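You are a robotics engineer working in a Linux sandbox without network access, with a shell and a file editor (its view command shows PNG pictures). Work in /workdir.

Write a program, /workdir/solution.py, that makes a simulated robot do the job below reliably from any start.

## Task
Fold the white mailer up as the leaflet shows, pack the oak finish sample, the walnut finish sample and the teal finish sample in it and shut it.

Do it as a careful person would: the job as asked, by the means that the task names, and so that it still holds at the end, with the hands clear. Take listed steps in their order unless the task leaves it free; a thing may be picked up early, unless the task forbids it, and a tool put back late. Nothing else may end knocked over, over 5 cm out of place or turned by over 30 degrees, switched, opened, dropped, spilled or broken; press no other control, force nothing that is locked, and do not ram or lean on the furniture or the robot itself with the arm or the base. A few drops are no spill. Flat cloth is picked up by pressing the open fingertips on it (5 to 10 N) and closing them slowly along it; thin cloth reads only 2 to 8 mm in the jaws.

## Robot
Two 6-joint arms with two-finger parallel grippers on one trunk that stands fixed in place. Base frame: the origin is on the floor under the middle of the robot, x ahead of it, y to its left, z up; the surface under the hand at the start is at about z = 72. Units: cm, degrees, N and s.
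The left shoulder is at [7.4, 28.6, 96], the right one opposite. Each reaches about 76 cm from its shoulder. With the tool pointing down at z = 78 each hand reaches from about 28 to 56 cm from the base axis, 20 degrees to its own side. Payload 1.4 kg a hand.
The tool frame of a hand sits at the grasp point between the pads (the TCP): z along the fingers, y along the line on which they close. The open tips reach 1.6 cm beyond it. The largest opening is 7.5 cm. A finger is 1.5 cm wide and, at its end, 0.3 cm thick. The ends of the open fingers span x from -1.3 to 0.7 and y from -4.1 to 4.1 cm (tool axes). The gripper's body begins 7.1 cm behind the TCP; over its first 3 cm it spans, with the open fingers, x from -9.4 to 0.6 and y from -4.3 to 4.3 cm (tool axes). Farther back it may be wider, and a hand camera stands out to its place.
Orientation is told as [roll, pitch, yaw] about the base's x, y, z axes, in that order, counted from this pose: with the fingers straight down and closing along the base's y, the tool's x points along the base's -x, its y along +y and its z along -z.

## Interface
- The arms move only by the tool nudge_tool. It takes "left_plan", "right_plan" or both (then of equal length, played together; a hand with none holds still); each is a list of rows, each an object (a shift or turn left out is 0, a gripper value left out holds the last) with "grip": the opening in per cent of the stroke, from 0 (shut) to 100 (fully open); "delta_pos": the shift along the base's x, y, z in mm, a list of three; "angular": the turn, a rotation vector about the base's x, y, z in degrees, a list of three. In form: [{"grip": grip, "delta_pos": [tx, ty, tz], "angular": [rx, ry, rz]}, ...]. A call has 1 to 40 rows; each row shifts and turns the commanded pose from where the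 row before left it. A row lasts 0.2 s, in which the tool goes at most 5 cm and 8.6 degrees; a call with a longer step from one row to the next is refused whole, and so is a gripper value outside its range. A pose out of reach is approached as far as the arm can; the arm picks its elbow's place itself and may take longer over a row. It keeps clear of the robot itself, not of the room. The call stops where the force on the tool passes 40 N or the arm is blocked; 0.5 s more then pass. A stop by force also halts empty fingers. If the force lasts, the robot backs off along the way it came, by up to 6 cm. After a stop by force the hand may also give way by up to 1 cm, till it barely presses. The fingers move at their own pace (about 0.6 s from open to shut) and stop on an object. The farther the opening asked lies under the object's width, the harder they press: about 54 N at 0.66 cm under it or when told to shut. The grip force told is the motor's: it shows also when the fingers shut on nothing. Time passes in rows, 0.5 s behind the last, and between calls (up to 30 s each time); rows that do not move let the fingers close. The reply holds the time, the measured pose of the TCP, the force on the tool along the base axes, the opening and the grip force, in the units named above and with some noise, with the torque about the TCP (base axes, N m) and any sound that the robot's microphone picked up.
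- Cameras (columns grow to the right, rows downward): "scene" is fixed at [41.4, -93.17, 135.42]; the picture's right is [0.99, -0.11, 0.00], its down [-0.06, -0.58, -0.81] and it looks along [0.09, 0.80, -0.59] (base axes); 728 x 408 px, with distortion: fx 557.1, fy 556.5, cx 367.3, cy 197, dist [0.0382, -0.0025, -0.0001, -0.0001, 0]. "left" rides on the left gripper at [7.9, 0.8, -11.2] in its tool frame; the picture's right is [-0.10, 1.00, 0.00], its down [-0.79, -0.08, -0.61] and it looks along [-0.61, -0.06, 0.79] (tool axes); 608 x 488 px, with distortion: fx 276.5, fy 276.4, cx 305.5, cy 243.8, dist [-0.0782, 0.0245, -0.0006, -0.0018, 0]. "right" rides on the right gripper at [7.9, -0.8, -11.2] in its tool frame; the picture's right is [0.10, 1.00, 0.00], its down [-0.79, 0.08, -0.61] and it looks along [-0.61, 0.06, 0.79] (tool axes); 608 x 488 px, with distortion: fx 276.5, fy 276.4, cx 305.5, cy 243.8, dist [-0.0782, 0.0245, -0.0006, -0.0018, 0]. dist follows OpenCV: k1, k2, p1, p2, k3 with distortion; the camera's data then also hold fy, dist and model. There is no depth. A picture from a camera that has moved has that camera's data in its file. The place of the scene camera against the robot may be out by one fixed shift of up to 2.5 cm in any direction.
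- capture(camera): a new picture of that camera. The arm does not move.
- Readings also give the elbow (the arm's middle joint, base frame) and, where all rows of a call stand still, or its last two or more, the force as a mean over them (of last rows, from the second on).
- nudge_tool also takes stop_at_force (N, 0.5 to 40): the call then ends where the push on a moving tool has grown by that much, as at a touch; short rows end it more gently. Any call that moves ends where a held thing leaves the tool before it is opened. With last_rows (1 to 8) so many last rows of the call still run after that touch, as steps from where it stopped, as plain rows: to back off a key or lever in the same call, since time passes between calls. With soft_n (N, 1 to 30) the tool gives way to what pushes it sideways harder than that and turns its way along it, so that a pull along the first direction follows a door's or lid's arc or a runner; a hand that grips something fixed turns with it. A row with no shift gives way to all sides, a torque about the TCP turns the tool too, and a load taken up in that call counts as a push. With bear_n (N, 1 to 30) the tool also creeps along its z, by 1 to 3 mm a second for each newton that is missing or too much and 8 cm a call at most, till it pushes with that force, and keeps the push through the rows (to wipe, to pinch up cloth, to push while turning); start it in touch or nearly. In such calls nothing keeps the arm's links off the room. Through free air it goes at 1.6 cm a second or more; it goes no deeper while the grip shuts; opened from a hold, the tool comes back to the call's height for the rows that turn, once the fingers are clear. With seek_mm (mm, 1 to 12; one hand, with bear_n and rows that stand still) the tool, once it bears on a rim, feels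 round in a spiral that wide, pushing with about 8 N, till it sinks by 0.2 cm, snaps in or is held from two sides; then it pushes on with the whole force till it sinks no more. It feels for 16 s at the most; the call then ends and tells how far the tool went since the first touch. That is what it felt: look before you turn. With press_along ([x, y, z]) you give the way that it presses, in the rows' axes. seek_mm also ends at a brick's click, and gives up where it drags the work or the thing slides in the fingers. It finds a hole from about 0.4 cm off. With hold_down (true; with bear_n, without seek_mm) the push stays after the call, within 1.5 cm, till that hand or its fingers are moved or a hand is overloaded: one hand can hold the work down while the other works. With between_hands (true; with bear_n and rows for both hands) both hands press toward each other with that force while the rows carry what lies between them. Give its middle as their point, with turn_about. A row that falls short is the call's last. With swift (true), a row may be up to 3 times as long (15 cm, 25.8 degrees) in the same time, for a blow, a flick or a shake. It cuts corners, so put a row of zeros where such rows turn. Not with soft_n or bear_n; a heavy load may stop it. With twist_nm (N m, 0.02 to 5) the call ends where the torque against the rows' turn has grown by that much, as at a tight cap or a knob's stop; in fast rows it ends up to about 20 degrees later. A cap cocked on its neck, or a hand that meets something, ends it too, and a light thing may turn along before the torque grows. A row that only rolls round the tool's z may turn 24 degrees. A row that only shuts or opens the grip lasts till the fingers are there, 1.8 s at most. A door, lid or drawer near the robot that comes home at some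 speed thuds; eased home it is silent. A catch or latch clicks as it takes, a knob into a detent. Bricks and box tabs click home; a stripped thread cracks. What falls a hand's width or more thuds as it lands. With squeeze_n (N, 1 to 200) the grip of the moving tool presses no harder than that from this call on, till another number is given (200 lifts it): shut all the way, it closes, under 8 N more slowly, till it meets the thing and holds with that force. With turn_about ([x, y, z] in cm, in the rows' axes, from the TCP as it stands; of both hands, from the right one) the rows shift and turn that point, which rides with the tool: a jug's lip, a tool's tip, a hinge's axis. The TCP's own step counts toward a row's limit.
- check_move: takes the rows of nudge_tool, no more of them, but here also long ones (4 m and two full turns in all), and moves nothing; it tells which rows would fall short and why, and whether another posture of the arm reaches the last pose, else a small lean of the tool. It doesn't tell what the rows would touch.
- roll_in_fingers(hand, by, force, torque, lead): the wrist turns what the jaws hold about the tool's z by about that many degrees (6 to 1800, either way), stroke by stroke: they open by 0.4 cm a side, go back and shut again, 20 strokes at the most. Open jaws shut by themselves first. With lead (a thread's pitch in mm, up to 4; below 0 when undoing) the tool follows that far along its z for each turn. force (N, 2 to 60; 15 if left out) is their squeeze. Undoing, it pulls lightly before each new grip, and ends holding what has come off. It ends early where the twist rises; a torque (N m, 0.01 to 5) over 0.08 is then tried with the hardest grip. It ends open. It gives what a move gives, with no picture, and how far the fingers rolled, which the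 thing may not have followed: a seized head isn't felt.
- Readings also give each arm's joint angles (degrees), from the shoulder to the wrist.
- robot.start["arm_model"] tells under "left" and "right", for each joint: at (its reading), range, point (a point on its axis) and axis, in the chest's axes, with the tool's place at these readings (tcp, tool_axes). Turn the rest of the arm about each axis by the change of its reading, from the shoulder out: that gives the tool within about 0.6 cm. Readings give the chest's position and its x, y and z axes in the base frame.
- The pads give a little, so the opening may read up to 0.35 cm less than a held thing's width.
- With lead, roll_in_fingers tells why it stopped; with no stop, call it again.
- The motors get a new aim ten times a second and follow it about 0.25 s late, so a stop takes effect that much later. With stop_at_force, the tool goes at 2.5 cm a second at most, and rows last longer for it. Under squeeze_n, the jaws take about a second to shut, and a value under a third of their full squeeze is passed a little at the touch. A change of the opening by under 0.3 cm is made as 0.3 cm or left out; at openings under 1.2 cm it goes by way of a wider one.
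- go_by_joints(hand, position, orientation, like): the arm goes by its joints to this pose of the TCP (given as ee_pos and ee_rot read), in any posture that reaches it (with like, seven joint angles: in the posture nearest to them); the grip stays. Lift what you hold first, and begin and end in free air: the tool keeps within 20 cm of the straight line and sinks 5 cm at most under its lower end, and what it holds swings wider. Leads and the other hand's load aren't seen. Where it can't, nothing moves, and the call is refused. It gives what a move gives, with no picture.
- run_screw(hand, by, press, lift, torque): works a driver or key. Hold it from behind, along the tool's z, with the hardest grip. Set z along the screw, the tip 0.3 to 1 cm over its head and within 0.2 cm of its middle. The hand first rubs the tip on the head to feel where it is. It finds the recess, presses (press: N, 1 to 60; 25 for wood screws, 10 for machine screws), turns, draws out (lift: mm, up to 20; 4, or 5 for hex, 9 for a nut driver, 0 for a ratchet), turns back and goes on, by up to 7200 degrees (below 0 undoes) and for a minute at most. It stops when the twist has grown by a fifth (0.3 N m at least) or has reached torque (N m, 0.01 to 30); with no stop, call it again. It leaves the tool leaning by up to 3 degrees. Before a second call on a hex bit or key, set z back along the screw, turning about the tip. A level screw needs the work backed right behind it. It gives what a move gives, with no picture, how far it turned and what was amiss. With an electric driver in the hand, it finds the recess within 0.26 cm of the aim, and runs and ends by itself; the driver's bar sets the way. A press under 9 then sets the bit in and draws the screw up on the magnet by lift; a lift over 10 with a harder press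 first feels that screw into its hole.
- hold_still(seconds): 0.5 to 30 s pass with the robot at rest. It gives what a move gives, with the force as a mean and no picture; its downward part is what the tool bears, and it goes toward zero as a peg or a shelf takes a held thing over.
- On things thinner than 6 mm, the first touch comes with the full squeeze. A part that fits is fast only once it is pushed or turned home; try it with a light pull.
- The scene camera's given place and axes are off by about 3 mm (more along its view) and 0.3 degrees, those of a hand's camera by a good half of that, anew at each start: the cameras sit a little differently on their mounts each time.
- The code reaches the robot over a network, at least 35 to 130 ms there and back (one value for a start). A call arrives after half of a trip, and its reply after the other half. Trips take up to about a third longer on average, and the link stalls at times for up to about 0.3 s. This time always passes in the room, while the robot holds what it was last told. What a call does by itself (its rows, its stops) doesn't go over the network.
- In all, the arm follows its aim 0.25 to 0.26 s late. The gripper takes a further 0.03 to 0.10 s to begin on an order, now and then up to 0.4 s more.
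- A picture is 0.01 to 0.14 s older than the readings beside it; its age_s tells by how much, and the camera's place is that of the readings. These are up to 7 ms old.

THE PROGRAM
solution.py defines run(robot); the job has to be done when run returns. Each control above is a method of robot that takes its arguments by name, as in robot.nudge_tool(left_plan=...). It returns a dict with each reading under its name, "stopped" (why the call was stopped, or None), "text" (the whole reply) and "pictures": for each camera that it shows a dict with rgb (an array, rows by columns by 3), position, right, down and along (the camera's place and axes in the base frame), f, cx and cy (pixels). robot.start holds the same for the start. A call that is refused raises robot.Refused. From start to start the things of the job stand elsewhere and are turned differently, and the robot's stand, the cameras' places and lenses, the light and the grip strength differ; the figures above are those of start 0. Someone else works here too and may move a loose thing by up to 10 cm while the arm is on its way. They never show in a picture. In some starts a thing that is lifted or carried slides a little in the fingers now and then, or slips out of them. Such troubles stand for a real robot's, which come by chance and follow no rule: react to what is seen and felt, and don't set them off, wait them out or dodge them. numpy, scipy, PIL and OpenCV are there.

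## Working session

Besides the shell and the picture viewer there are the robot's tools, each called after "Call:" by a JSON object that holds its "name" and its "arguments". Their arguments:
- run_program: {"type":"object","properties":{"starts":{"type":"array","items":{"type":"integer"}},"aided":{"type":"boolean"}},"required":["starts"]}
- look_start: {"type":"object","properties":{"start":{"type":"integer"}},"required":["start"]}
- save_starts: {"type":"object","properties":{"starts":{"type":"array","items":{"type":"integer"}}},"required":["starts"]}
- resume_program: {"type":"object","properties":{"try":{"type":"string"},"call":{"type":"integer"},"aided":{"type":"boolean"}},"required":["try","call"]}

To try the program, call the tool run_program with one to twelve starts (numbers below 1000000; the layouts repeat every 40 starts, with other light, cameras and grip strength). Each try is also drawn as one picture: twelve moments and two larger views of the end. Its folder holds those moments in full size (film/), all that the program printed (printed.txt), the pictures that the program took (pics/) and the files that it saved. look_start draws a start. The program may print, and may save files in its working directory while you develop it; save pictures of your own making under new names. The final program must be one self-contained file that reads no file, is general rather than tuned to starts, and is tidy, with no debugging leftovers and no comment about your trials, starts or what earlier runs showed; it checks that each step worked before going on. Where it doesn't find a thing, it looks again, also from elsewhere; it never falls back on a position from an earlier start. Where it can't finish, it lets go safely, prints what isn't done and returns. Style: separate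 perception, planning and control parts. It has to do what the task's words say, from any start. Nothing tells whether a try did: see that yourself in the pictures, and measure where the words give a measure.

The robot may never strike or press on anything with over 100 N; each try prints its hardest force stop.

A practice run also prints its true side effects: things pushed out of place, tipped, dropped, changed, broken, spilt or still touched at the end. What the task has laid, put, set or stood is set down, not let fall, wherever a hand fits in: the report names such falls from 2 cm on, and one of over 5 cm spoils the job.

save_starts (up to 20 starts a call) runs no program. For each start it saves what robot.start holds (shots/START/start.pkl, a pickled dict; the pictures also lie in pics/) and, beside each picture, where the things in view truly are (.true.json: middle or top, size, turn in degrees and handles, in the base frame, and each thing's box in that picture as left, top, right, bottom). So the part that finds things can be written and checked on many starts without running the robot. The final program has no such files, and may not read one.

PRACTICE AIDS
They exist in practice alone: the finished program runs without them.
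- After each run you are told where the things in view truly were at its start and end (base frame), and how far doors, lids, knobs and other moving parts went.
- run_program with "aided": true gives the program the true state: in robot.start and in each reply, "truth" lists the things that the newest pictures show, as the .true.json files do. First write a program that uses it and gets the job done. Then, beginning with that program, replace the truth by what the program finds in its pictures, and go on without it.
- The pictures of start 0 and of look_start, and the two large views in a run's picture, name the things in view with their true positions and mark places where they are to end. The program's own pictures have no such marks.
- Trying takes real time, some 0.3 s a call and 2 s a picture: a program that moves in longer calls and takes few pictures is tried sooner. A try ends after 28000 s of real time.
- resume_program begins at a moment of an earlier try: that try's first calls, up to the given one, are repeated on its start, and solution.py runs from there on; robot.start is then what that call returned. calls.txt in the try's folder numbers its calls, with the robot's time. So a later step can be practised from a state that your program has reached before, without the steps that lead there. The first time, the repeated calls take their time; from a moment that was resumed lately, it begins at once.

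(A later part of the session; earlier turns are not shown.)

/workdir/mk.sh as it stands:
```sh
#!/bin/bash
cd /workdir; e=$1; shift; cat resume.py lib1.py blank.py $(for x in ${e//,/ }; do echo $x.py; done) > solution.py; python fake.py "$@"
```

```bash
cd /workdir; cat lib1.py; cat blank.py
```

```text
import numpy as np, time, pickle
from scipy.spatial.transform import Rotation as Rot
R0=np.diag([-1.,1,-1])
def rmat(rpy): return Rot.from_euler('xyz',rpy,degrees=True).as_matrix()@R0
def unit(v): v=np.array(v,float); return v/np.linalg.norm(v)
def rot(ax,deg): return Rot.from_rotvec(unit(ax)*deg,degrees=True).as_matrix()
def ori(yaw,lx=0,ly=0): return Rot.from_rotvec([-ly,lx,0],degrees=True).as_matrix()@rmat([0,0,yaw])
def cs(a): return np.cos(np.radians(a)),np.sin(np.radians(a))
def extra(r):
    return ' | '.join(l for l in r['text'].split('\n') if not l.startswith(('t:','left_','right_','chest','stops so far','left joints allow','right joints allow')))
def Hm(R=np.eye(3),p=(0,0,0)):
    T=np.eye(4);T[:3,:3]=R;T[:3,3]=p;return T
class Kin:
    K=np.array([80,80,80,12,10,10.])*100
    def __init__(s,m):
        J=[0,1,3,4,5,6];s.q0=np.array(m['at'])[J];s.lim=np.array(m['range'])[J]
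        s.pt=np.array(m['point'])[J]+[0,0,96];s.ax=np.array([unit(m['axis'][j]) for j in J])
        s.T0=Hm(Rot.from_matrix(np.array(m['tool_axes']).T).as_matrix(),np.array(m['tcp'])+[0,0,96])
    def chain(s,q):
        T=np.eye(4);P=[];A=[];Rs=Rot.from_rotvec(s.ax*(q-s.q0)[:,None],degrees=True).as_matrix()
        for i in range(6):
            P.append(T[:3,:3]@s.pt[i]+T[:3,3]);A.append(T[:3,:3]@s.ax[i]);T=T@Hm(Rs[i],s.pt[i]-Rs[i]@s.pt[i])
        return T@s.T0,np.array(P),np.array(A)
    def ik(s,T,q):
        for k in range(30):
            F,P,A=s.chain(q)
            e=np.r_[T[:3,3]-F[:3,3],20*Rot.from_matrix(T[:3,:3]@F[:3,:3].T).as_rotvec()]
            if np.linalg.norm(e)<0.01: break
            Jm=np.vstack([np.cross(A,F[:3,3]-P).T,20*A.T])
            d=np.degrees(np.linalg.solve(Jm.T@Jm+0.5*np.eye(6),Jm.T@e));d*=min(1,25/np.abs(d).max())
            q=np.clip(q+d,s.lim[:,0],s.lim[:,1])
        return q
    def shape(s,p,R,f,tip,q):
        q=s.ik(Hm(R,p),q);T,P,A=s.chain(q)
        D=s.chain(q+np.degrees(np.cross(A,tip-P)@f/s.K))[0]
        return p+D[:3,3]-T[:3,3],D[:3,:3]@T[:3,:3].T@R
def at(tip,R,g=0,side=None,f=None):
    """tip: place of the fingertip(s); side: direction (box frame) of the finger whose pad end is meant"""
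    off=np.array([0,0,1.6])
    if side is not None: off[1]=np.sign(R[:,1]@np.array(side,float))*g/2
    return (np.array(tip,float)-R@off,R,g,None if f is None else (np.array(f,float),np.array(tip,float)))
class Abort(Exception): pass
class B:
    def __init__(s,robot):
        s.fake=type(robot).__name__=='Fake'; s.r=robot; s.last=robot.start; s.want={}; s.A={}; s.kin={h:Kin(AM[h]) for h in ('left','right')}; s.pics=[]; s.rec=[]; s.T={}
        s.cmd={h:s.meas(h) for h in ('left','right')}; s.g={h:s.last[h+'_opening'] for h in s.cmd}
        s.note(robot.start); s.sync()
        if RESUME:
            s.cmd={h:(np.array(p),Rot.from_matrix(R).as_matrix()) for h,(p,R) in RESUME['cmd'].items()}
            if 'o' in RESUME: s.o=np.array(RESUME['o']);s.Q=rot([0,0,1],RESUME['hd']);s.g=dict(RESUME['g']);s.A=dict(RESUME['A'])
            if s.fake: robot.setcmd(s.cmd)
    def sync(s):
        m=s.T.get('white mailer')
        if m: s.o=np.array(list(m['centre'][:2])+[72.0]); s.Q=rot([0,0,1],m['yaw']+90)
    def meas(s,h): return np.array(s.last[h+'_ee_pos']),rmat(s.last[h+'_ee_rot'])
    def log(s,*a): print(*a,file=open('log.txt','a'))
    def note(s,r):
        s.now={}
        for t in r.get('truth',[]): s.T[t['name']]=t; s.now[t['name']]=t
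    def ang(s,n): return s.T.get('white mailer '+n,{}).get('now',np.nan)
    def angles(s):
        m=s.now.get('white mailer',{})
        return (f"M{np.round(s.Q.T@(np.array(m['centre'])-s.o),1)} {m['yaw']:.0f} t{m['tilt']} " if m else '')+' '.join(''.join(w[0] for w in n.split()[2:])+'=%.0f'%t['now'] for n,t in sorted(s.now.items()) if 'now' in t and abs(t['now'])>=0.5)
    def cap(s,*cs):
        for c in cs:
            r=s.r.capture(camera=c); s.note(r); s.pics.append((c,s.last,r))
            s.log('   pic',len(s.pics)-1,c,s.angles())
    def here(s,h,d=(0,0,0),g=None):
        p,R=s.cmd[h]; return (s.Q.T@(p-s.o)+d,s.Q.T@R,s.g[h] if g is None else g,None)
    def go(s,tag='',v=3.5,w=8.0,wait=0,world=False,free=None,**kw):
        tg={h:kw.pop(k) for h,k in (('left','L'),('right','R')) if k in kw}
        tg={h:(t if isinstance(t,list) else [t]) for h,t in tg.items()}
        if not world: s.lt=dict(getattr(s,'lt',{}),**{h:t[-1] for h,t in tg.items()})
        else: s.lt={h:t for h,t in getattr(s,'lt',{}).items() if h not in tg}
        rows={h:[] for h in tg}
        for k in range(max(len(t) for t in tg.values())):
            n=1;D={}
            for h,ts in tg.items():
                q,Q,g,f=ts[min(k,len(ts)-1)]
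                if not world: q,Q=s.o+s.Q@q,s.Q@Q
                s.want[h]=(q,Q)
                if f is not None: q,Q=s.kin[h].shape(q,Q,s.Q@f[0],s.o+s.Q@f[1],np.delete(s.last[h+'_joint angles'],2))
                p,R=s.cmd[h]
                rv=Rot.from_matrix(Q@R.T).as_rotvec(degrees=True)
                n=max(n,int(np.ceil(np.linalg.norm(q-p)/v)),int(np.ceil(np.linalg.norm(rv)/w)))
                D[h]=(q-p,rv,s.g[h],g); s.cmd[h]=(q,Q); s.g[h]=g
            for h in tg:
                d,rv,g0,g=D[h]
                rows[h]+=[dict(delta_pos=(d*10/n).tolist(),angular=(rv/n).tolist(),grip=float(np.clip((g0+(g-g0)*(i+1)/n)/0.075,0,100))) for i in range(n)]
        for h in tg: rows[h]+=[{'delta_pos':[0,0,0]}]*wait
        n=len(next(iter(rows.values())))
        if s.fake: s.r.tag=tag; s.r.obst=None if free is None else {k:v@s.Q.T+s.o for k,v in slabs(s.A).items() if k not in free.split()}
        for i in range(0,n,40):
            s.last=r=s.r.nudge_tool(**{h+'_plan':rows[h][i:i+40] for h in tg},**kw); s.note(r)
            if r['stopped'] or 'short by' in r['text']: break
        s.rec.append((tag,{h:s.meas(h) for h in s.cmd} if r['stopped'] else dict(s.cmd),r,dict(o=s.o.tolist(),hd=float(heading(s)),g={h:float(g) for h,g in s.g.items()},A=dict(s.A))))
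        s.log(tag,'t',r['t'],s.angles(),extra(r))
        for h in tg:
            p,R=s.meas(h)
            s.log('     ',h[0],np.round(s.Q.T@(p+R[:,2]*1.6-s.o),1),'e',np.round(s.Q.T@(p+1.6*R[:,2]-s.want[h][0]-1.6*s.want[h][1][:,2]),1),'F',r[h+'_force'],'o',r[h+'_opening'],r[h+'_finger_force'])
        if r['stopped']: s.cmd={h:s.meas(h) for h in s.cmd}
        if 'short by' in r['text'] or r['stopped'] and tag not in ('hold','touch') and 'left the tool' not in r['text']: raise Abort
        if 'left the tool' in r['text']:
            t=r['text'];r=dict(s.go(tag,v,w,wait,False,free,**{h[0].upper():t for h,t in s.lt.items()},**kw));r['text']+=t
        return r
    def save(s): pickle.dump(s.pics,open('log.pkl','wb'));pickle.dump(s.rec,open('rec.pkl','wb'))
def run(robot):
    b=B(robot)
    try: main(b)
    except Abort: b.cap('scene','left','right')
    finally: b.save()
AM={'left': {'at': [45.83, 20.93, 0.0, 90.2, 68.76, 90.23, 45.78], 'range': [[-148.0, 173.0], [-88.0, 118.0], [0.0, 0.0], [2.0, 175.0], [-88.0, 88.0], [2.0, 178.0], [-118.0, 118.0]], 'point': [[6.0, 30.0, -4.09], [7.39, 28.56, 0.0], [7.39, 28.56, 0.0], [13.96, 21.8, 24.66], [31.39, 3.86, 21.43], [34.16, 1.02, 14.04], [31.42, 3.85, 10.5]], 'axis': [[0.0, 0.0, -1.0], [0.7172, 0.6968, 0.0], [0.0, 0.0, 0.0], [0.7172, 0.6968, 0.0], [0.7172, 0.6968, 0.0], [0.6968, -0.7172, 0.002], [-0.0043, -0.0013, 1.0]], 'slides': [False, False, False, False, False, False, False], 'tcp': [27.08, 3.88, -2.62], 'tool_axes': [[-1.0, 0.0009, -0.0043], [0.0009, 1.0, 0.0013], [0.0043, 0.0013, -1.0]]}, 'right': {'at': [11.76, 7.69, 0.0, 102.08, 70.19, 89.71, 11.87], 'range': [[-148.0, 173.0], [-88.0, 118.0], [0.0, 0.0], [2.0, 175.0], [-88.0, 88.0], [2.0, 178.0], [-118.0, 118.0]], 'point': [[6.0, -30.0, -4.09], [7.96, -29.59, 0.0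], [7.96, -29.59, 0.0], [11.42, -28.87, 26.16], [35.98, -23.76, 23.52], [39.85, -22.95, 16.12], [35.98, -23.74, 12.59]], 'axis': [[0.0, 0.0, 1.0], [-0.2038, 0.979, 0.0], [0.0, 0.0, 0.0], [-0.2038, 0.979, 0.0], [-0.2038, 0.979, 0.0], [-0.979, -0.2038, -0.0006], [-0.0004, 0.0051, -1.0]], 'slides': [False, False, False, False, False, False, False], 'tcp': [31.57, -23.66, -0.51], 'tool_axes': [[-1.0, 0.002, 0.0004], [0.002, 1.0, 0.0051], [-0.0004, 0.0051, -1.0]]}}

Z=np.array([0,0,1.])
HN=dict(L='left',R='right')
def dz(b,H):
    p,R=b.meas(HN[H]);q,Q=b.want[HN[H]];return p[2]+1.6*R[2,2]-q[2]-1.6*Q[2,2]
def hold(b,H,xy,P,N=20,g=0,z0=6):
    b.go('hold0',**{H:[at([*xy,z0],P,g),at([*xy,1.8],P,g)]})
    for k in range(2):
        if not b.go('hold',**{H:[at([*xy,0.3],P,g),at([*xy,0.3],P,g,f=-N*Z)]},v=0.7)['stopped']: break
    return lambda f=np.zeros(3):at([*xy,0.3],P,g,f=f-N*Z)
def lift(b,H,hinge,n,L,P,name,hd,g=0,F=4.5,up=1.0,top=40,tries=1,v=1.5,cf=0.3,k_=3):
    n=np.array(n,float);t=0.25 if g==0 else 0;O='R' if H=='L' else 'L'
    A=lambda r,z,f=None:at(np.array(hinge,float)+n*(r+t)+Z*z,P,g,n,f)
    def arc(a,F,up): c,s=cs(a);return A(L*c,L*s,-F*(n*c+Z*s)+up*(Z*c-n*s))
    for k in range(tries):
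        b.go('over',**{H:[A(L+1,3.5),A(L+1,1.3)]})
        b.go('down',**{H:A(L+1,-0.5)},v=0.7)
        b.go('push',**{H:A(L,0,-F*n-4*Z),O:hd(cf*F*n)},v=1.0)
        for a in np.linspace(0,top,3*k_+1)[1:].reshape(-1,3): b.go('rise',**{H:[arc(x,F,up) for x in a]},v=v)
        b.go('ease',**{H:arc(top,-3,1),O:hd()},v=1.5)
        b.log('RES',k,name,[b.ang(m) for m in name])
        if b.fake or sum(b.ang(m) for m in name)>8: return True
        b.go('back',**{H:A(L+1.3,5)})
def pol(hinge,n,a,r,off=0):
    """point at radius r on a flap (flat direction n) turned up by a, off toward its outer face"""
    c,s=cs(a);n=np.array(n,float);return np.array(hinge,float)+0.15*Z+r*(n*c+Z*s)+off*(n*s-Z*c)
def tipe(b,H):
    p,R=b.meas(HN[H]);q,Q=b.want[HN[H]];return b.Q.T@(p+1.6*R[:,2]-q-1.6*Q[:,2])
def flick(b,H,hinge,n,L,P,hd,top,F=7.5,v=1.5,tries=4,ff=0.3):
    n=np.array(n,float);O='R' if H=='L' else 'L'
    A=lambda r,z,f=None:at(np.array(hinge,float)+n*r+Z*z,P,7.5,n,f)
    def arc(a,F,up): c,s=cs(a);return A(L*c,L*s,-F*(n*c+Z*s)+up*(Z*c-n*s))
    for k in range(tries):
        b.go('over',**{H:[A(L+1.3,3.5),A(L+1.3,1.3)]})
        b.go('down',**{H:A(L+1.3,-0.5)},v=0.7)
        b.go('push',**{H:A(L,0,-F*n-0.6*F*Z),O:hd(ff*F*n)},v=1.0)
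        b.go('rise',**{H:[arc(a,F,1) for a in np.arange(np.degrees(2/L),top+1,np.degrees(1.4/L))]},v=v)
        c,s=cs(top);e=tipe(b,H)@(n*c+Z*s)
        b.log('RES',k,round(e,2))
        b.go('ease',**{H:arc(top,-3,1),O:hd()},v=1.5)
        if b.fake or e>-1.3: return True
        b.go('back',**{H:[A(L+1.3,max(5,L*s)),A(L+1.3,5)]})
def tipm(b,H):
    p,R=b.meas(HN[H]);return b.Q.T@(p+1.6*R[:,2]-b.o)
def swing(b,H,hinge,n,a0,a1,r,pose,F0,Fmax,tag='sw',u=Z,step=14,off=0.4,v=1.5,free=None,ax=lambda a:0):
    """push a flap round its hinge; the push follows the angle that the fingertip has reached"""
    n=np.array(n,float);u=np.array(u,float);hinge=np.array(hinge,float);a=a0;F=F0;cr=0;stall=0
    rr=r if callable(r) else (lambda a:r)
    for k in range(24):
        t=min(a+step,a1);c,s=cs(t);cm,sm=cs((a+t)/2)
        p=hinge+(rr(t)+cr)*(n*c+u*s)+off*(n*s-u*c)+ax(t)
        b.go(tag,**{H:at(p,pose(t),f=F*(u*cm-n*sm)*(not b.fake))},v=v,free=free)
        d=(p if b.fake else tipm(b,H))-hinge;rm=np.hypot(d@n,d@u);am=(np.degrees(np.arctan2(d@u,d@n)+off/rm)+60)%360-60
        lag=np.radians(t-am)*rm;stall=stall+1 if F>=Fmax and am<a+2 else 0
        F=np.clip(F+1.2*lag,0,Fmax);cr=np.clip(cr+0.6*(rr(am)-rm),-1.5,1.5);a=am
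        b.log('   am %.0f rm %.1f F %.1f'%(am,rm,F))
        if a>=a1-3 or stall>=1: break
    return a
J1=dict(L=np.array([6,30,96.]),R=np.array([6,-30,96.]))
def reach(H,p,R,rmax=50.5):
    d=unit((J1[H]-p)*[1,1,0])
    for a in range(0,60,2):
        Q=rot(np.cross(Z,d),a)@R
        if np.linalg.norm(p+Q@[-4.35,0,-25.65]-J1[H])<rmax: break
    return Q
def heading(b): return np.degrees(np.arctan2(b.Q[1,0],b.Q[0,0]))
def stroke(b,c1,turn,N=4.5):
    c0=b.o.copy();c1=np.array([*c1,72.]);b.Q=np.eye(3);b.o=np.zeros(3);T={};n=8
    for H,sg in (('L',1),('R',-1)):
        P=[c0+(c1-c0)*t+rot(Z,turn*(t-.5))@[0,sg*11,0.3] for t in np.linspace(0,1,n+1)]
        T[H]=(P,[reach(H,p,ori(0,0,sg*12)) for p in P])
    W=lambda i,z=0,f=None:{H:at(P[i]+Z*z,R[i],f=None if f is None else f*unit(P[max(i,1)]-P[max(i,1)-1])-N*Z) for H,(P,R) in T.items()}
    seq=lambda *ws:{H:[w[H] for w in ws] for H in T}
    b.go('over',**seq(W(0,8),W(0,1.5)))
    b.go('down',**seq(W(0),W(0,0,0)),v=0.8)
    b.go('drag',**seq(*[W(i,0,0.4*N) for i in range(n+1)]),v=2,wait=1)
    goal={H:T[H][0][n].copy() for H in T}
    for k in range(3):
        e={H:(goal[H]-T[H][0][n]-tipe(b,H))*[1,1,0] for H in T}
        if max(map(np.linalg.norm,e.values()))<0.4: break
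        for H in T: T[H][0][n]+=e[H]*1.2
        b.go('fix',**seq(W(n,0,0.4*N)),v=1,wait=1)
    for H in T: T[H][0][n]=goal[H]
    b.go('up',**seq(W(n,0,0),W(n,1.5),W(n,6)),v=2.5)
    b.cap('scene');b.sync()
def place(b,xy,hd):
    for k in range(4):
        turn=hd-heading(b);n=int(np.ceil(abs(turn)/66))
        if abs(turn)<7 and np.linalg.norm(b.o[:2]-xy)<1.5: break
        c=np.array(xy,float) if n<=1 else np.array([xy[0],max(xy[1]+7,b.o[1])])
        stroke(b,c,turn/max(n,1))
        if b.fake: b.r.T['white mailer'].update(centre=[*c,72.1],yaw=b.r.T['white mailer']['yaw']+turn/max(n,1));b.sync()
def lean(a,d,yaw):
    """lean by a toward direction d (deg); yaw counted from d"""
    c,s=cs(d);return ori(d+yaw,a*c,a*s)
def _rect(x0,x1,y0,y1): return [(x0,y0),(x1,y0),(x1,y1),(x0,y1)]
def _panels():
    P={'base':(None,None,None,_rect(-5.65,5.65,-9.83,9.83)),
       'fw':('base',(-1,0),5.65,_rect(-12.13,-5.65,-9.49,9.49)),
       'bw':('base',(1,0),5.65,_rect(5.65,12.12,-9.49,9.49)),
       'lid':('bw',(1,0),12.12,_rect(12.12,23.12,-8.75,8.75)),
       'tuck':('lid',(1,0),23.12,[(23.12,-8.35),(27.3,-8.35),(28.45,-7.85),(28.94,-6.7),(28.94,6.7),(28.45,7.85),(27.3,8.35),(23.12,8.35)])}
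    for k,s in (('l',1),('r',-1)):
        ear=[(11.9,9.49),(11.8,12.1),(10.3,14.8),(6.4,14.8),(5.95,14.6),(5.9,9.49)]
        P[k+'fe']=('fw',(0,s),9.49,[(-x,s*y) for x,y in ear])
        P[k+'be']=('bw',(0,s),9.49,[(x,s*y) for x,y in ear])
        P[k+'ow']=('base',(0,s),9.83,_rect(-5.7,5.7,s*9.83,s*16.33))
        P[k+'wt']=(k+'ow',(0,s),16.33,_rect(-5.35,5.35,s*16.33,s*17.0))
        P[k+'iw']=(k+'wt',(0,s),17.0,[(-5.35,s*17.0),(5.35,s*17.0),(5.15,s*23.44),(-5.15,s*23.44)])
        P[k+'lw']=('lid',(0,s),8.75,[(x,s*y) for y,x in [(8.75,22.5),(14.35,20.6),(14.35,17.4),(13.5,15.2),(11.75,13.4),(10.2,12.65),(8.75,12.4)]])
    return P
PANELS=_panels()
def frames(A):
    T={'base':np.eye(4)}
    for k,(par,n,d,_) in PANELS.items():
        if par:
            n=np.array([*n,0.]);R=rot(np.cross(n,[0,0,1]),A.get(k,0));p=n*d+[0,0,.15]
            T[k]=T[par]@Hm(R,p-R@p)
    return T
def slabs(A):
    T=frames(A)
    return {k:np.array([[x,y,z,1] for x,y in PANELS[k][3] for z in (0,.3)])@T[k][:3].T for k in T}
```

```bash
cd /workdir; cat e7.py; cat pb.py; cat pc.py; cat e14.py
```

```text
def walls(b):
    X=np.array([1.,0,0]);y=-3.5
    HL=lambda l:lean(l,np.interp(l,[15,50],[-4,5]),-90)
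    FP=ori(-102,-11,5)
    b.go('park',R=at([-15,y,7],FP,7.5,-X),L=at([10.3,0,8],HL(57)))
    hd=hold(b,'L',(10.3,0),HL(57),12)
    if not flick(b,'R',[5.65,y,0],-X,17.78,FP,hd,42,ff=0.2): raise Abort
    HB=[5.65,y,0];HF=[-5.65,y,0]
    P=lambda l:lean(l,170,90)
    b.go('out',R=[at([-14,y,14],P(10)),at([-15,y,3],P(35)),at([-13.5,y,1.0],P(42)),at([-10.7,y,1.2],P(42))],v=2.5)
    ru=lambda a:np.interp(a,[5,30,80,120],[16.3,16,12,10.5]);pu=lambda a:P(np.interp(a,[5,60,100,140],[42,50,45,40]))
    up=lambda a:(pol(HB,-X,a,ru(a),0.4),pu(a))
    b.go('up',R=[at(*up(a)) for a in np.arange(8,80,7)],v=2.5)
    swing(b,'R',HB,-X,76,134,ru,pu,3,5,step=12,v=2.5)
    b.note(b.r.hold_still(seconds=6))
    b.go('dn',R=[at(*up(a)) for a in np.arange(124,66,-7)],v=2.5)
    lt=lambda a:at(pol([5.65,0,0],-X,a,np.interp(a,[0,50,90],[4.65,11,13]),-0.15),HL(np.interp(a,[0,40,90],[22,25,50])))
    b.go('rel',L=[at([10.3,0,0.3],HL(57)),at([10.5,0,4],HL(55)),lt(90)],v=2)
    As=np.arange(75,0,-7.)
    b.go('rock',L=[lt(a) for a in As],R=[at(up(a-9)[0]*[1,1,0]+Z*max(1.3,up(a-9)[0][2]),up(a-9)[1]) for a in As[:-1]]+[at([-10.6,y,1.3],P(42))],v=1.5)
    H2=lean(22,0,-90)
    b.go('hold',L=[at([1,0,0.3],H2),at([1,0,0.3],H2,f=-19*Z)],v=0.7)
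    b.cap('scene');b.sync()
    pf=lambda a:P(np.interp(a,[30,60,110,140],[42,30,32,38]))
    swing(b,'R',HF,-X,20,148,lambda a:np.interp(a,[30,140],[5.2,4.8]),pf,5.5,8.5,step=16)
    b.note(b.r.hold_still(seconds=15));b.log(b.angles())
    b.go('rel',R=[at(pol(HF,-X,a,4.8,0.4),pf(a)) for a in np.arange(140,69,-10)]+[at([-9.5,y,4],P(40)),at([-8.5,0,1.2],P(50)),at([-6.5,0,1.0],P(50))],v=2.5)
    b.A=dict(fw=84,bw=62)
    b.go('rel',L=[at([1,0,0.3],H2),at([2,0,3],H2),at([4,0,12],H2)],v=2.5)
    S=lambda l:lean(l,5,-90)
    b.go('over',L=[at([8,0,24],ori(-80,15,22)),at([21,0,24],ori(-80,25,25)),at([20,0,14],ori(-82,42,15)),at([14,0,8],S(55))],v=4.5,free='fw')
    pb=lambda a:S(np.interp(a,[60,140],[55,25]))
    swing(b,'L',[5.65,0,0],X,58,148,7.3,pb,2.5,5,step=16)
    b.cap('scene');b.note(b.r.hold_still(seconds=20));b.log(b.angles())
    b.go('rel',L=[at(pol([5.65,0,0],X,a,7.3,0.4),pb(a)) for a in np.arange(140,65,-10)]+[at([13,0,8],S(45))],v=2.5)
    b.go('rel',R=[at([-9,0,2],P(48)),at([-13,y,12],P(20))],v=2.5)
    b.cap('scene');b.sync();b.log(b.angles())
    b.A=dict(fw=84,bw=80)
    b.go('away',R=at([30,-30,92],ori(0),0),world=True)
    b.go('away',L=[at([16,0,26],ori(-80,20,25)),at([-2,0,26],ori(-85,0,25)),at([-7,8,17],ori(-90,-6,22))],free='')
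def main(b): walls(b)
X=np.array([1.,0,0]);Y=np.array([0,1.,0])
def side(s,psi,lo,lr=0): return ori(-s*psi,-lr,s*lo)
def gripfront(b,s,lo,fw):
    H='L' if s>0 else 'R';p=pol([-5.65,s*5,0],-X,fw,3.4);P=lambda t:rot(Y,-t)@side(s,90,lo)
    t=90-fw;up=-P(t)[:,2]
    b.go('g0',**{H:[at(p+[-1,s*4,12],P(t),5),at(p+up*5,P(t),5),at(p,P(t),5)]},v=2.5,free='fw')
    b.go('g1',**{H:at(p,P(t),0)},wait=3,squeeze_n=25)
    p=np.array([-5.65,s*5,3.55])
    return lambda N=0,f=np.zeros(3),t=0:at(p,P(t),0,f=f-N*Z)
def carry(b,H,hd,xy,head,n=12):
    o0=b.o.copy();h0=heading(b);o1=np.array([*xy,72.]);W=[]
    p,R,g,f=hd(1.5)
    for t in np.linspace(0,1,n+1):
        Q=rot(Z,h0+(head-h0)*t);o=o0+(o1-o0)*min(1,t*1.5)
        W.append((b.Q.T@(o+Q@p-b.o),b.Q.T@Q@R,0,(f[0],b.Q.T@(o+Q@f[1]-b.o))))
    b.go('carry',**{H:W},v=1.5,w=5,wait=2);b.o=o;b.Q=Q
    if b.fake: b.r.T['white mailer'].update(centre=[*xy,72.1],yaw=head-90)
def letgo(b,s,hd,lo):
    H='L' if s>0 else 'R';p,R,g,f=hd()
    b.go('open',**{H:[(p,R,0,None),(p,R,3,None)]},wait=2)
    b.go('off',**{H:[(p-R[:,2]*5,R,3,None),(p+[-1,s*6,12],R,3,None)]},free='fw')
def ear(b,s,e):
    H='L' if s>0 else 'R';k='lr'[s<0]+('be' if e>0 else 'fe');n=s*Y;u=-e*X
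    hinge=np.array([e*(6.1 if e>0 else 5.65),s*9.49,0])
    ax=lambda a:Z*(np.interp(a,[30,100],[1.8,3.8]) if e>0 else 3)
    if e>0: pose=lambda a:lean(57,s*np.interp(a,[0,45,90,140],[85,92,112,128]),-s*90)
    else: pose=lambda a:side(s,75,37,10)
    p=hinge+4.1*n-2.2*u+ax(0)
    b.go('e0',**{H:[at(p+6*n+[-2,0,5],pose(0)),at(p+4.5*n+[0,0,1],pose(0)),at(p,pose(0))]},free='row lbe rbe' if e>0 else '')
    a=swing(b,H,hinge,n,0,150,4.0,pose,1.2,3.0,k,u=u,off=0.8,step=25,free=k,ax=ax)
    b.note(b.r.hold_still(seconds=4));b.A[k]=78
    P=lambda a:at(hinge+4*(n*cs(a)[0]+u*cs(a)[1])+0.9*(n*cs(a)[1]-u*cs(a)[0])+ax(max(a,100)),pose(max(a,90)))
    b.go('e1',**{H:[P(a) for a in (125,100,75,60)]},v=2.5,free=k)
    b.go('e2',**{H:at([0,s*18,7 if e>0 else 10],pose(90))},free=k)
def right_back(b,s):
    H='L' if s>0 else 'R';P=lean(48,s*103,-s*90);k='lr'[s<0]
    W=lambda a,y=11.8:at(pol([5.65,s*y,0],X,a,11,1.1),P)
    b.go('rb0',**{H:[at([3,s*18,11],P),W(52,18),W(52)]},free='' if not b.fake else k+'lw lid')
    b.go('rb1',**{H:[W(a) for a in (64,75,86,98)]},v=2,wait=2,free=k+'lw')
    b.go('rb2',**{H:[W(76),W(76,18)]},v=2.5,free=k+'lw')
def holder(s,lo):
    p=np.array([-5.65,s*5,3.55]);P=side(s,90,lo);c=np.array([0,s*9.83,0])
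    def hd(N=12,roll=0):
        Q=rot(X,-s*roll);return at(c+Q@(p-c),Q@P,0,f=-N*Z)
    return hd
def sideflap(b,s,hd):
    H,O=('L','R')[::s];n=s*Y;HG=[0,s*9.83,0];k='lr'[s<0];fl=' '.join(k+x for x in ('ow','wt','iw','be','fe'))
    P=lambda lo,lr=0:ori(0,-lr,s*lo)
    b.go('s0',**{H:[at([0,s*27,9],P(38)),at([0,s*26,3],P(42))]},free='')
    b.go('tilt',**{O:[hd(2),hd(2,10)],H:at([0,s*26,1.2],P(42))},v=1.5,w=3,wait=1)
    b.go('under',**{H:at([0,s*21,1.2],P(42))},v=2)
    b.go('hold',**{O:[hd(2),hd()]},v=1.2,w=3,wait=1);b.track()
    up=lambda a:at(pol(HG,n,a,np.interp(a,[8,60],[11.2,10.8]),0.4),P(np.interp(a,[8,50,90],[42,48,30]),np.interp(a,[30,90],[0,26])))
    b.go('up',**{H:[up(a) for a in np.arange(10,51,10)]},v=2.5,free=fl)
    b.go('up',**{H:[up(a) for a in np.arange(60,91,10)]},v=2.5,free=fl)
    C=np.array([0,s*9.5,6.65])
    def over(t,r,g,F):
        c,sn=cs(t);return at(C+r*(Z*c-n*sn)+0.4*(n*c+Z*sn),P(np.interp(t,[0,80],[30,0]),32),g,-n,f=F*(-n*c-Z*sn))
    for t,r,g,F in ((20,4.3,3,2),(45,4.3,5,3),(70,4.3,6.5,3),(95,4.3,6.5,3)):
        b.go('roll',**{H:over(t,r,g,F)},v=1.5,free=fl)
    for yi,z,g,F in ((5.6,5,5.5,3),(6.5,3.6,4.2,2),(7.8,2.6,2.6,1)):
        b.go('vee',**{H:at([0.3,s*yi,z],P(0,33),g,-n,f=-F*Z)},v=1.0,free=fl)
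def palm(s,F,g,z=7.4,l=51,px=-3.8,y=8.9):
    R=ori(0,-l,0);c=np.array([px,s*y,z]);return (c-R@[0.6,0,-7.1],R,g,(-F*Z,c))
def lock(b,s):
    H='L' if s>0 else 'R';k='lr'[s<0];fl=' '.join(k+x for x in ('ow','wt','iw','be','fe'))+' base';nf=not b.fake
    P=ori(0,-33,0)
    b.go('low',**{H:at([0.5,s*8.7,0.9],P,3.2)},v=1,wait=1,free=fl)
    b.go('pinch',**{H:at([0.5,s*9.4,0.9],P,0)},v=1,wait=5,squeeze_n=200,free=fl)
    b.go('palm',**{H:[at([0.5,s*9.4,0.9],P,1.5)]*3+[palm(s,0,1.5,8.3,y=9.3)]},v=1,w=4,wait=1,free=fl)
    for F in (8,15,22,28):
        r=b.go('hold',**{H:palm(s,F*nf,0,y=9.3)},v=0.7,w=3,wait=3,squeeze_n=4,free=fl)
        if 'click' in r['text']: return True
def grabbed(b,s):
    h='left' if s>0 else 'right';p,R=b.meas(h);p,R=b.Q.T@(p-b.o),b.Q.T@R;c=np.array([0,s*9.83,0])
    def hd(N=12,roll=0):
        Q=rot(X,-s*roll);q=c+Q@(p-c);return (q,Q@R,0,(-N*Z,q))
    def track():
        q,Q=b.meas(h);yaw=Rot.from_matrix(Q@R.T).as_euler('xyz',degrees=True)[2]
        b.Q=rot(Z,yaw);b.o=(q-b.Q@p)*[1,1,0]+72*Z;b.log('track',b.angles(),heading(b))
    b.track=track
    return hd
def poke(b,s):
    H='L' if s>0 else 'R';P=lean(42,s*125,-s*90);k='lr'[s<0]
    b.go('pk0',**{H:at([2.5,s*13,12],P)},free=k+'lw')
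    b.go('pk1',**{H:at([6,s*13,12],P,f=1.5*X)},v=1.5,wait=1,free=k+'lw')
    b.go('pk2',**{H:at([2.5,s*13,12],P)},v=2,free=k+'lw')
def flat(s,psi,l=65): return lean(l,s*(90+psi),s*-180+0)@np.eye(3) if 0 else rot(Z,s*psi)@ori(0,0,s*l)
def wing(b,s,dwell=8):
    H='L' if s>0 else 'R';k='lr'[s<0]+'lw';n=s*Y;u=-X
    pose=lambda a:lean(60,s*(90+np.interp(a,[0,75,165],[0,72,72])),-s*90)
    def W(a,F,off=0.5):
        c,sn=cs(a);hinge=np.array([np.interp(a,[0,25,70,110],[5.65,5.1,5.2,5.9]),s*8.75,12.2]);r=np.interp(a,[60,110],[3.2,4.0])
        return at(hinge+r*(n*c+u*sn)+off*(n*sn-u*c),pose(a),f=F*(u*c-n*sn)*(not b.fake))
    p=W(0,0,2.4)
    b.go('w0',**{H:[at([3,s*20,13],pose(0)),at([8,s*17,12.2],pose(0)),p]},free='')
    for A in ((0,15,30,45),(60,75,90),(105,120,135),(150,165)): b.go(k,**{H:[W(a,1.8) for a in A]},v=1.5,free=k)
    b.note(b.r.hold_still(seconds=dwell));b.log('dwell',b.angles());b.A[k]=88
    b.go('w1',**{H:[W(a,0,1) for a in (150,125,100,75)]},v=2.5,free=k)
    b.go('w2',**{H:at([-1,s*15,14],pose(70))},free=k)
def unwall(b,s):
    H='L' if s>0 else 'R';h=HN[H];p,R=b.meas(h);p,R=b.Q.T@(p-b.o),b.Q.T@R
    b.go('un0',**{H:(p,R,0,None)},v=1,w=3,wait=1)
    b.go('un1',**{H:[(p,R,3,None)]},wait=2)
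    b.go('un2',**{H:[(p+[-1,0,5],R,3,None),(p+[-3,s*3,9],R,3,None)]},v=2.5,free='low liw lwt row riw rwt lbe lfe rbe rfe')
def corner(b,s):
    H='L' if s>0 else 'R';P=ori(0,-54,0);p=np.array([-1.6,s*9.5,4.8])
    b.go('c0',**{H:[at(p+[-4,s*5,8],P,3.5),at(p+[-1.5,0,5],P,3.5),at(p,P,3.5)]},v=2.5,free='low liw lwt row riw rwt lbe lfe rbe rfe')
    b.go('c1',**{H:at(p,P,0)},wait=4,squeeze_n=30)
    return grabbed(b,s)
def frame(z,x): z=unit(z);x=unit(x-z*(x@z));return np.column_stack([x,np.cross(z,x),z])
def sample(b,name,level):
    c=[(36.9,-24.5),(45.8,-25),(54.8,-25.6)][level];yaw=86;R=rot(Z,yaw)@ori(0,-35,0)
    p=np.array([c[0],c[1],73.9])
    b.go('p0',R=[at(p+12*Z,R,7.3),at(p+3*Z,R,7.3)],world=True)
    b.cap('right')
    b.go('p1',R=at(p,R,7.3),world=True,v=1.5,wait=1)
    b.go('p2',R=at(p,R,0),world=True,wait=4,squeeze_n=25)
    b.go('p3',R=at(p+9*Z,R,0),world=True)
    P=ori(0,-35,0);q=np.array([0.7,-1,0.3+1.6*level+0.5])
    b.go('p4',R=[at([-2,-16,10],ori(30,-25,-10),0),at([-0.5,-1,10],P,0),at(q+1.2*Z,P,0)],free='')
    b.go('p5',R=at(q,P,0,f=-2*Z),v=0.7,wait=1)
    b.go('p6',R=at(q,P,6.8),wait=3)
    b.go('p7',R=[at([-0.5,-1,10],P,6.8),at([-2,-16,11],ori(30,-25,-10),7)],free='')
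    b.cap('left');b.log(name,b.now.get(name+' finish sample'))
def tuck(b):
    C=np.array([5.65,0,17.65]);U=lambda a:-X*cs(a)[1]+Z*cs(a)[0]
    def pose(a,be=45): c,s=cs(be);z=-c*U(a)+s*Y;return frame(z,-U(a))
    W=lambda a,g,d=0:at(C+2.8*U(a)-5*Y-d*pose(a)[:,2],pose(a),g)
    b.go('t0',R=[at([0,-18,22],pose(10),4),W(0,4,7),W(0,4)],v=2.5,free='tuck')
    b.go('t1',R=W(0,0),wait=4,squeeze_n=10)
    for a in (30,58): b.go('t2',R=[W(a-20,0),W(a-10,0),W(a,0)],w=5,free='tuck')
    b.go('t2',R=[W(70,0),W(85,0)],w=5,wait=10,free='tuck')
    b.go('t3',R=[W(62,0),W(52,3),W(52,3,6)],w=6,free='tuck')
    b.A['tuck']=48
    P=lambda a:pose(np.interp(a,[50,150],[65,75]),36)
    b.go('t4',R=at(C+[-7,-10,7],P(50)),wait=3,squeeze_n=200,free='');b.go('t4',R=[at(C+[-2.4,-3.5,7],P(50)),at(C+[-2.4,-3.5,5.2],P(50))],free='')
    swing(b,'R',C-3.5*Y,Z,45,170,4.2,P,1.5,5,'tuck',u=-X,off=0.5,step=22,free='tuck lid')
    b.note(b.r.hold_still(seconds=6));b.log('dwell',b.angles());b.A['tuck']=88
    b.go('t5',R=[at(C-3.5*Y+4.4*U(a),P(a)) for a in (140,115,90)]+[at(C+[-8,-6,1],P(90))],v=2.5,free='tuck')
def shut(b):
    C=np.array([5.65,0,6.65]);U=lambda a:-X*cs(a)[1]+Z*cs(a)[0];P=flat(-1,50,50);nf=not b.fake
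    lo=-np.sign(P[2,1]);fl='lid tuck llw rlw'
    def top(a,pre=0,F=2):
        c=C+11.15*U(a)-4.5*Y;t=C+9.2*U(a)-U(a+90)*0.15-3.3*Y;k=np.clip((a-46)/12,0,1)
        p=(1-k)*(c-P@[0.65,lo*0.8,-0.6])+k*(t-P@[0.3,lo*0.25,1.6])
        return (p,P,0,(nf*(F*U(a+90)-pre*U(a)),c))
    up=lambda w,d:(w[0]+d,w[1],w[2],None)
    PL=flat(1,62,68);T=lambda x,z,F=0:at([x,4,z],PL,f=F*X*nf)
    b.go('h0',L=T(-11,10),R=[up(top(0),[-4,-6,5]),up(top(0),[0,0,2.5])],free='')
    b.go('h1',R=top(0,4,0),v=1,wait=1,free=fl)
    for A in ((5,10,15),(20,25,30),(37,44,52)):
        b.A['lid']=A[-1];b.go('lid',R=[top(a,np.interp(a,[10,35],[4,0])) for a in A],v=1,free=fl)
    b.cap('left','right','scene')
    b.go('in',L=[T(-7,10),T(-3.9,9.8,2.5)],v=1,wait=1,free=fl)
    b.cap('left','right')
    b.A['lid']=68;b.go('lid',R=[top(a) for a in (58,63,68)],L=[T(-4.1,9,2.5),T(-4.3,8.2,2.5),T(-4.5,7.6,2.5)],v=1,wait=1,free=fl+' fw')
    b.cap('left','right')
    b.go('out',L=T(-10,9),v=2)
    b.go('lid',R=[top(a) for a in (75,82,90)],v=1,wait=1)
    for F in (6,12,20): b.go('hold',R=top(90,0,F),v=0.7,wait=2)
    b.note(b.r.hold_still(seconds=5))
    b.go('up',R=[top(90,0,0),up(top(90),[0,0,4])],v=1.5)
    b.note(b.r.hold_still(seconds=10));b.cap('left','right','scene')
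def main(b):
    b.A=dict(fw=90,bw=90,rbe=90,rfe=90,row=90,rwt=90,riw=90,lbe=90,lfe=90,low=90,lwt=90,liw=90,llw=89)
    wing(b,-1)
    tuck(b)
    b.cap('scene','right')
    b.go('away',R=at([-4,-14,21],flat(-1,50,50)))
    unwall(b,1)
    b.cap('left','right');b.sync()
    shut(b)
```

```bash
cd /workdir; cat fake.py; cat model.py; cat lg.sh lg2.sh lg3.sh res.py; ./mk.sh pb,pc,e14 21
```

```text
"""offline check: python fake.py START [x y]"""
import sys,pickle,numpy as np,os
sys.path.insert(0,'/workdir/tmp')
import model as M; from geo import truth,start
from scipy.spatial.transform import Rotation as Rot
PLAT=dict(p=M.box((-20,15),(-36,36),(79,85.3)))
class Fake:
    class Refused(Exception): pass
    fake=True
    def __init__(s,st,T):
        s.start=dict(st,truth=list(T.values())); s.T=T; s.tag=''; s.obst=None; s.t=0
        s.P={h:M.H(M.rmat(st[h+'_ee_rot']),st[h+'_ee_pos']) for h in M.KIN}; s.q={h:np.delete(st[h+'_joint angles'],2) for h in M.KIN}; s.o={h:7.5 for h in M.KIN}; s.hist=[]; s.sunk={}
    def reply(s):
        r=dict(t=round(s.t,1),stopped=None,text='',truth=list(s.T.values()),pictures={})
        for h in M.KIN:
            r.update({h+'_ee_pos':s.P[h][:3,3].copy(),h+'_ee_rot':Rot.from_matrix(s.P[h][:3,:3]@M.R0).as_euler('xyz',degrees=True),h+'_force':[0,0,0],h+'_opening':s.o[h],h+'_finger_force':0,h+'_joint angles':np.insert(s.q[h],2,0)})
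        return r
    def setcmd(s,cmd):
        for h,(p,R) in cmd.items(): s.P[h]=M.H(R,p)
    def capture(s,camera): return s.reply()
    def hold_still(s,seconds): s.t+=seconds;return s.reply()
    def nudge_tool(s,left_plan=None,right_plan=None,**kw):
        pl={h:p for h,p in (('left',left_plan),('right',right_plan)) if p}; n=len(next(iter(pl.values()))); s.t+=0.2*n+0.6
        bc=(99,'','');cl=(99,);pc=(99,);err=0;low=(99,);lim={h:99 for h in pl}
        for i in range(n):
            for h,p in pl.items():
                r=p[i];T=s.P[h];T[:3,3]+=np.array(r.get('delta_pos',[0,0,0]))/10;T[:3,:3]=Rot.from_rotvec(r.get('angular',[0,0,0]),degrees=True).as_matrix()@T[:3,:3]
                if 'grip' in r: s.o[h]=r['grip']*0.075
                s.sunk[h]=max(0,72-min(M.ap(T,[0,g*s.o[h]/2,1.6])[2] for g in(1,-1)));s.q[h],e=M.KIN[h].ik(T,s.q[h]);err=max(err,e);lim[h]=min(lim[h],np.abs(s.q[h][:,None]-M.KIN[h].lim).min())
            if i%2==0 or i==n-1:
                S={h:M.arm_shapes(h,s.q[h],s.o[h]) for h in M.KIN}
                cl=min(cl,M.clearance(S['left'],S['right'],skip=()))
                for h in pl:
                    if s.obst is not None: bc=min(bc,M.clearance({h[0]+'.'+k:v for k,v in S[h].items()},s.obst,skip=()))
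                    pc=min(pc,M.clearance({k:v for k,v in S[h].items() if k not in('upper','elbow')},PLAT,skip=()))
                    pc=min(pc,(min(v[:,0].min() for k,v in S[h].items() if k in('cam','rod','motor','m5','rail'))-13,'x13'))
                    low=min(low,min((v[:,2].min()-72+s.sunk[h],k) for k,v in S[h].items() if k not in('f1','f2')))
        s.hist.append((s.tag,{h:M.arm_shapes(h,s.q[h],s.o[h]) for h in M.KIN}))
        bad=err>0.1 or cl[0]<1.5 or pc[0]<2 or low[0]<0.3 or bc[0]<0.7
        if bad or VERB: print('!!' if bad else '  ',s.tag,'ik%.1f'%err,'arms %.1f %s %s'%cl,'plat %.1f %s'%pc[:2],'low %.1f %s'%low,'card %.1f %s %s'%bc if bc[0]<90 else '',*[f'{h[0]}{np.round(s.q[h]).astype(int)} lim{lim[h]:.0f}' for h in pl])
        return s.reply()
VERB='-v' in sys.argv
if __name__=='__main__':
    a=[x for x in sys.argv[1:] if x!='-v'];T=truth(int(a[0]))
    if len(a)>1: T['white mailer'].update(tilt=0,centre=[float(a[1]),float(a[2]),72.1],yaw=-90+(float(a[3]) if len(a)>3 else 0))
    st=start(int(a[0]))
    if 'None' not in open('/workdir/resume.py').read(): r=pickle.load(open('/workdir/tmp/resume.pkl','rb'));st.update(r);T.update({t['name']:t for t in r.get('truth',[])})
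    f=Fake(st,T);g={};exec(open('/workdir/solution.py').read(),g);os.chdir('/tmp');g['run'](f);print('time',round(f.t))
    pickle.dump(f.hist,open('/workdir/tmp/hist.pkl','wb'))
import numpy as np, cv2, pickle
from scipy.spatial.transform import Rotation as Rot
R0=np.diag([-1.,1,-1])
def rmat(rpy): return Rot.from_euler('xyz',rpy,degrees=True).as_matrix()@R0
def unit(v): v=np.array(v,float); return v/np.linalg.norm(v)
def rot(ax,deg):
    x,y,z=unit(ax);a=np.radians(deg);K=np.array([[0,-z,y],[z,0,-x],[-y,x,0]]);return np.eye(3)+np.sin(a)*K+(1-np.cos(a))*K@K
def frame(z,x):
    z=unit(z); x=unit(np.array(x,float)-z*np.dot(x,z)); return np.column_stack([x,np.cross(z,x),z])
def H(R=np.eye(3),p=(0,0,0)):
    T=np.eye(4);T[:3,:3]=R;T[:3,3]=p;return T
def about(p,ax,deg):
    R=rot(ax,deg);return H(R,p-R@p)
def ap(T,P): return np.asarray(P)@T[:3,:3].T+T[:3,3]
AM=pickle.load(open('/workdir/shots/0/start.pkl','rb'))['arm_model']
J=[0,1,3,4,5,6]
class Kin:
    def __init__(s,h,am=AM):
        m=am[h];s.q0=np.array(m['at'])[J];s.lim=np.array(m['range'])[J]
        s.pt=np.array(m['point'])[J]+[0,0,96];s.ax=np.array([unit(m['axis'][j]) for j in J])
        s.T0=H(Rot.from_matrix(np.array(m['tool_axes']).T).as_matrix(),np.array(m['tcp'])+[0,0,96])
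    def chain(s,q):
        T=np.eye(4);P=[];A=[]
        for i in range(6):
            P.append(ap(T,s.pt[i]));A.append(T[:3,:3]@s.ax[i]);T=T@about(s.pt[i],s.ax[i],q[i]-s.q0[i])
        return T@s.T0,np.array(P),np.array(A)
    def ik(s,T,q=None,it=40):
        q=s.q0.copy() if q is None else np.array(q,float)
        for k in range(it):
            F,P,A=s.chain(q)
            e=np.r_[T[:3,3]-F[:3,3],20*Rot.from_matrix(T[:3,:3]@F[:3,:3].T).as_rotvec()]
            if np.linalg.norm(e)<0.01: break
            Jm=np.vstack([np.cross(A,F[:3,3]-P).T,20*A.T])
            d=np.degrees(np.linalg.solve(Jm.T@Jm+0.5*np.eye(6),Jm.T@e));d*=min(1,25/np.abs(d).max())
            q=np.clip(q+d,s.lim[:,0],s.lim[:,1])
        return q,np.linalg.norm(e)
KIN={h:Kin(h) for h in ('left','right')}
def box(x,y,z): return np.array([[a,b,c] for a in x for b in y for c in z],float)
def cyl(a,b,r,n=10):
    d=unit(b-a);u=unit(np.cross(d,[0.3,0.5,0.81]));v=np.cross(d,u);t=np.arange(n)*2*np.pi/n
    ring=r*(np.outer(np.cos(t),u)+np.outer(np.sin(t),v));return np.vstack([a+ring,b+ring])
def finger(o,sg):
    P=[]
    for z,x0,x1,t in [(1.6,-0.6,0.65,0.25),(-3.5,-5.2,0.65,1.45),(-6.9,-6.5,0.65,2.35)]:
        P+=[[x,sg*(o/2+y),z] for x in (x0,x1) for y in (0,t)]
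    return np.array(P)
def hand_shapes(o):
    return dict(f1=finger(o,1),f2=finger(o,-1),root=box((-9.6,0.6),(-o/2-2.3,o/2+2.3),(-6.3,-7.6)),rail=box((-9.4,0.6),(-4.3,4.3),(-7.1,-10.1)),
      motor=cyl(np.array([-4.35,0,-10]),np.array([-4.35,0,-20.]),3.0),rod=box((-2,9),(-.6,.6),(-11,-12.2)),cam=box((7.7,11.2),(-2,2),(-10.6,-14.3)))
def arm_shapes(h,q,o):
    T,P,A=KIN[h].chain(q);S={k:ap(T,v) for k,v in hand_shapes(o).items()}
    w5=ap(T,[-4.35,0,-16.66]);d=unit(P[4]-w5)
    S['m5']=cyl(w5+3*d,w5+9.3*d,3.1)
    S['m4']=cyl(P[3]-3.6*A[3],P[3]+3.6*A[3],3.2)
    S['l4']=np.vstack([cyl(P[3]-3*A[3],P[3]+3*A[3],2.5),cyl(w5+3*d,w5+8*d,2.8)])
    f=unit(P[3]-P[2]);n=np.cross(A[2],f);n*=np.sign(np.dot(n,P[2]-P[1]))
    k=P[2]+f*4+n*5.5
    S['fore']=cyl(k,P[3],3.0);S['elbow']=np.vstack([cyl(P[2]-4*A[2],P[2]+4*A[2],3.5),cyl(k-3.5*A[2],k+3.5*A[2],3.2)]);S['upper']=cyl(P[1],P[2],3.3)
    return S
def gjk(A,B):
    """distance of two convex hulls (Frank-Wolfe w/ line search; 0 if they meet)"""
    v=A.mean(0)-B.mean(0)
    for i in range(200):
        w=A[np.argmin(A@v)]-B[np.argmax(B@v)];n=np.linalg.norm(v)
        if n<0.02: return 0.
        if n-w@v/n<0.03: break
        d=w-v;v=v+np.clip(-v@d/(d@d),0,1)*d
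    return float(np.linalg.norm(v))
def clearance(SA,SB,skip=('f1','f2')):
    best=(99,'','')
    C=[(np.linalg.norm(a.mean(0)-b.mean(0))-np.linalg.norm(a-a.mean(0),axis=1).max()-np.linalg.norm(b-b.mean(0),axis=1).max(),i,j) for i,a in SA.items() for j,b in SB.items() if i not in skip and j not in skip]
    for lo,i,j in sorted(C):
        if lo>best[0]: break
        best=min(best,(gjk(SA[i],SB[j]),i,j))
    return best
#!/bin/bash
d=$(ls -d /workdir/runs/* | tail -1); tail -n +${1:-1} $d/log.txt | awk '/^      [lr] /{printf " |%s",$0;next}{printf "\n%s",$0}' | sed 's/  */ /g; s/\[ /[/g; s/, / /g; s/ o 0.0 [0-9.]*//g' | cut -c1-${2:-260}; echo
#!/bin/bash
/workdir/lg.sh 1 400 | grep -v -E '^(down|hold0|park| pic)' | sed -E 's/ \| [lr] \[[^]]*\] e/ e/g; s/ t [0-9.]+ / /; s/ [a-z]+=-?[0-2]\b//g; s/ t0//' | cut -c1-${1:-170} | awk '/^ am/{printf "%s",$0;next}{printf "\n%s",$0}'; echo
#!/bin/bash
/workdir/lg2.sh ${1:-330} | sed -E 's/ ([lr](be|fe|iw|ow|wt)|[fb]w)=(8[5-9]|9[0-5])\b//g'
"""res.py RUN TAG [n] : call number after the n-th (1-based, -1 last) go with this tag; writes resume.py"""
import sys,glob,pickle,numpy as np,re
d=glob.glob(f'/workdir/runs/{int(sys.argv[1]):03d}_*')[0];rec=pickle.load(open(d+'/rec.pkl','rb'))
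n=int(sys.argv[3]) if len(sys.argv)>3 else 1
c=[r for r in rec if r[0]==sys.argv[2]];e=c[n-1 if n>0 else n];r=e[2]
L=[l for l in open(d+'/calls.txt') if re.search(r'\b%.1f\b'%r['t'],l)]
print(d.split('/')[-1],[l.strip()[:60] for l in L])
cmd={h:(p.round(4).tolist(),R.round(6).tolist()) for h,(p,R) in e[1].items()}
st=e[3] if len(e)>3 else {}
open('/workdir/resume.py','w').write('RESUME='+repr(dict(cmd=cmd,**st))+'\n')
pickle.dump({k:v for k,v in r.items() if k!='pictures'},open('/workdir/tmp/resume.pkl','wb'))
!! un2 ik0.0 arms 15.9 m5 cam plat -0.0 x13 low 3.9 cam card 0.2 l.f2 fw l[ 21 -16 163  -7 109  15] lim12
!! h0 ik21.9 arms 6.1 elbow cam plat -3.5 x13 low 0.7 rail card 2.2 r.f2 tuck l[ 23  65 175 -88  90  90] lim0 r[34 34 93  4 82 83] lim35
!! in ik18.0 arms 5.9 cam cam plat -1.6 x13 low 1.9 rail card 0.8 l.f2 fw l[ 13  42 171 -88  80  86] lim0
!! lid ik13.4 arms 6.1 cam cam plat 0.8 cam low 3.0 rail card 2.1 l.f2 low l[ 13  52 173 -88  81  86] lim0 r[ 42  31 124 -25  88  88] lim30
!! out ik21.7 arms 9.2 cam cam plat -3.4 x13 low 0.5 rail  l[ 21  66 175 -88  88  89] lim0
time 99
```

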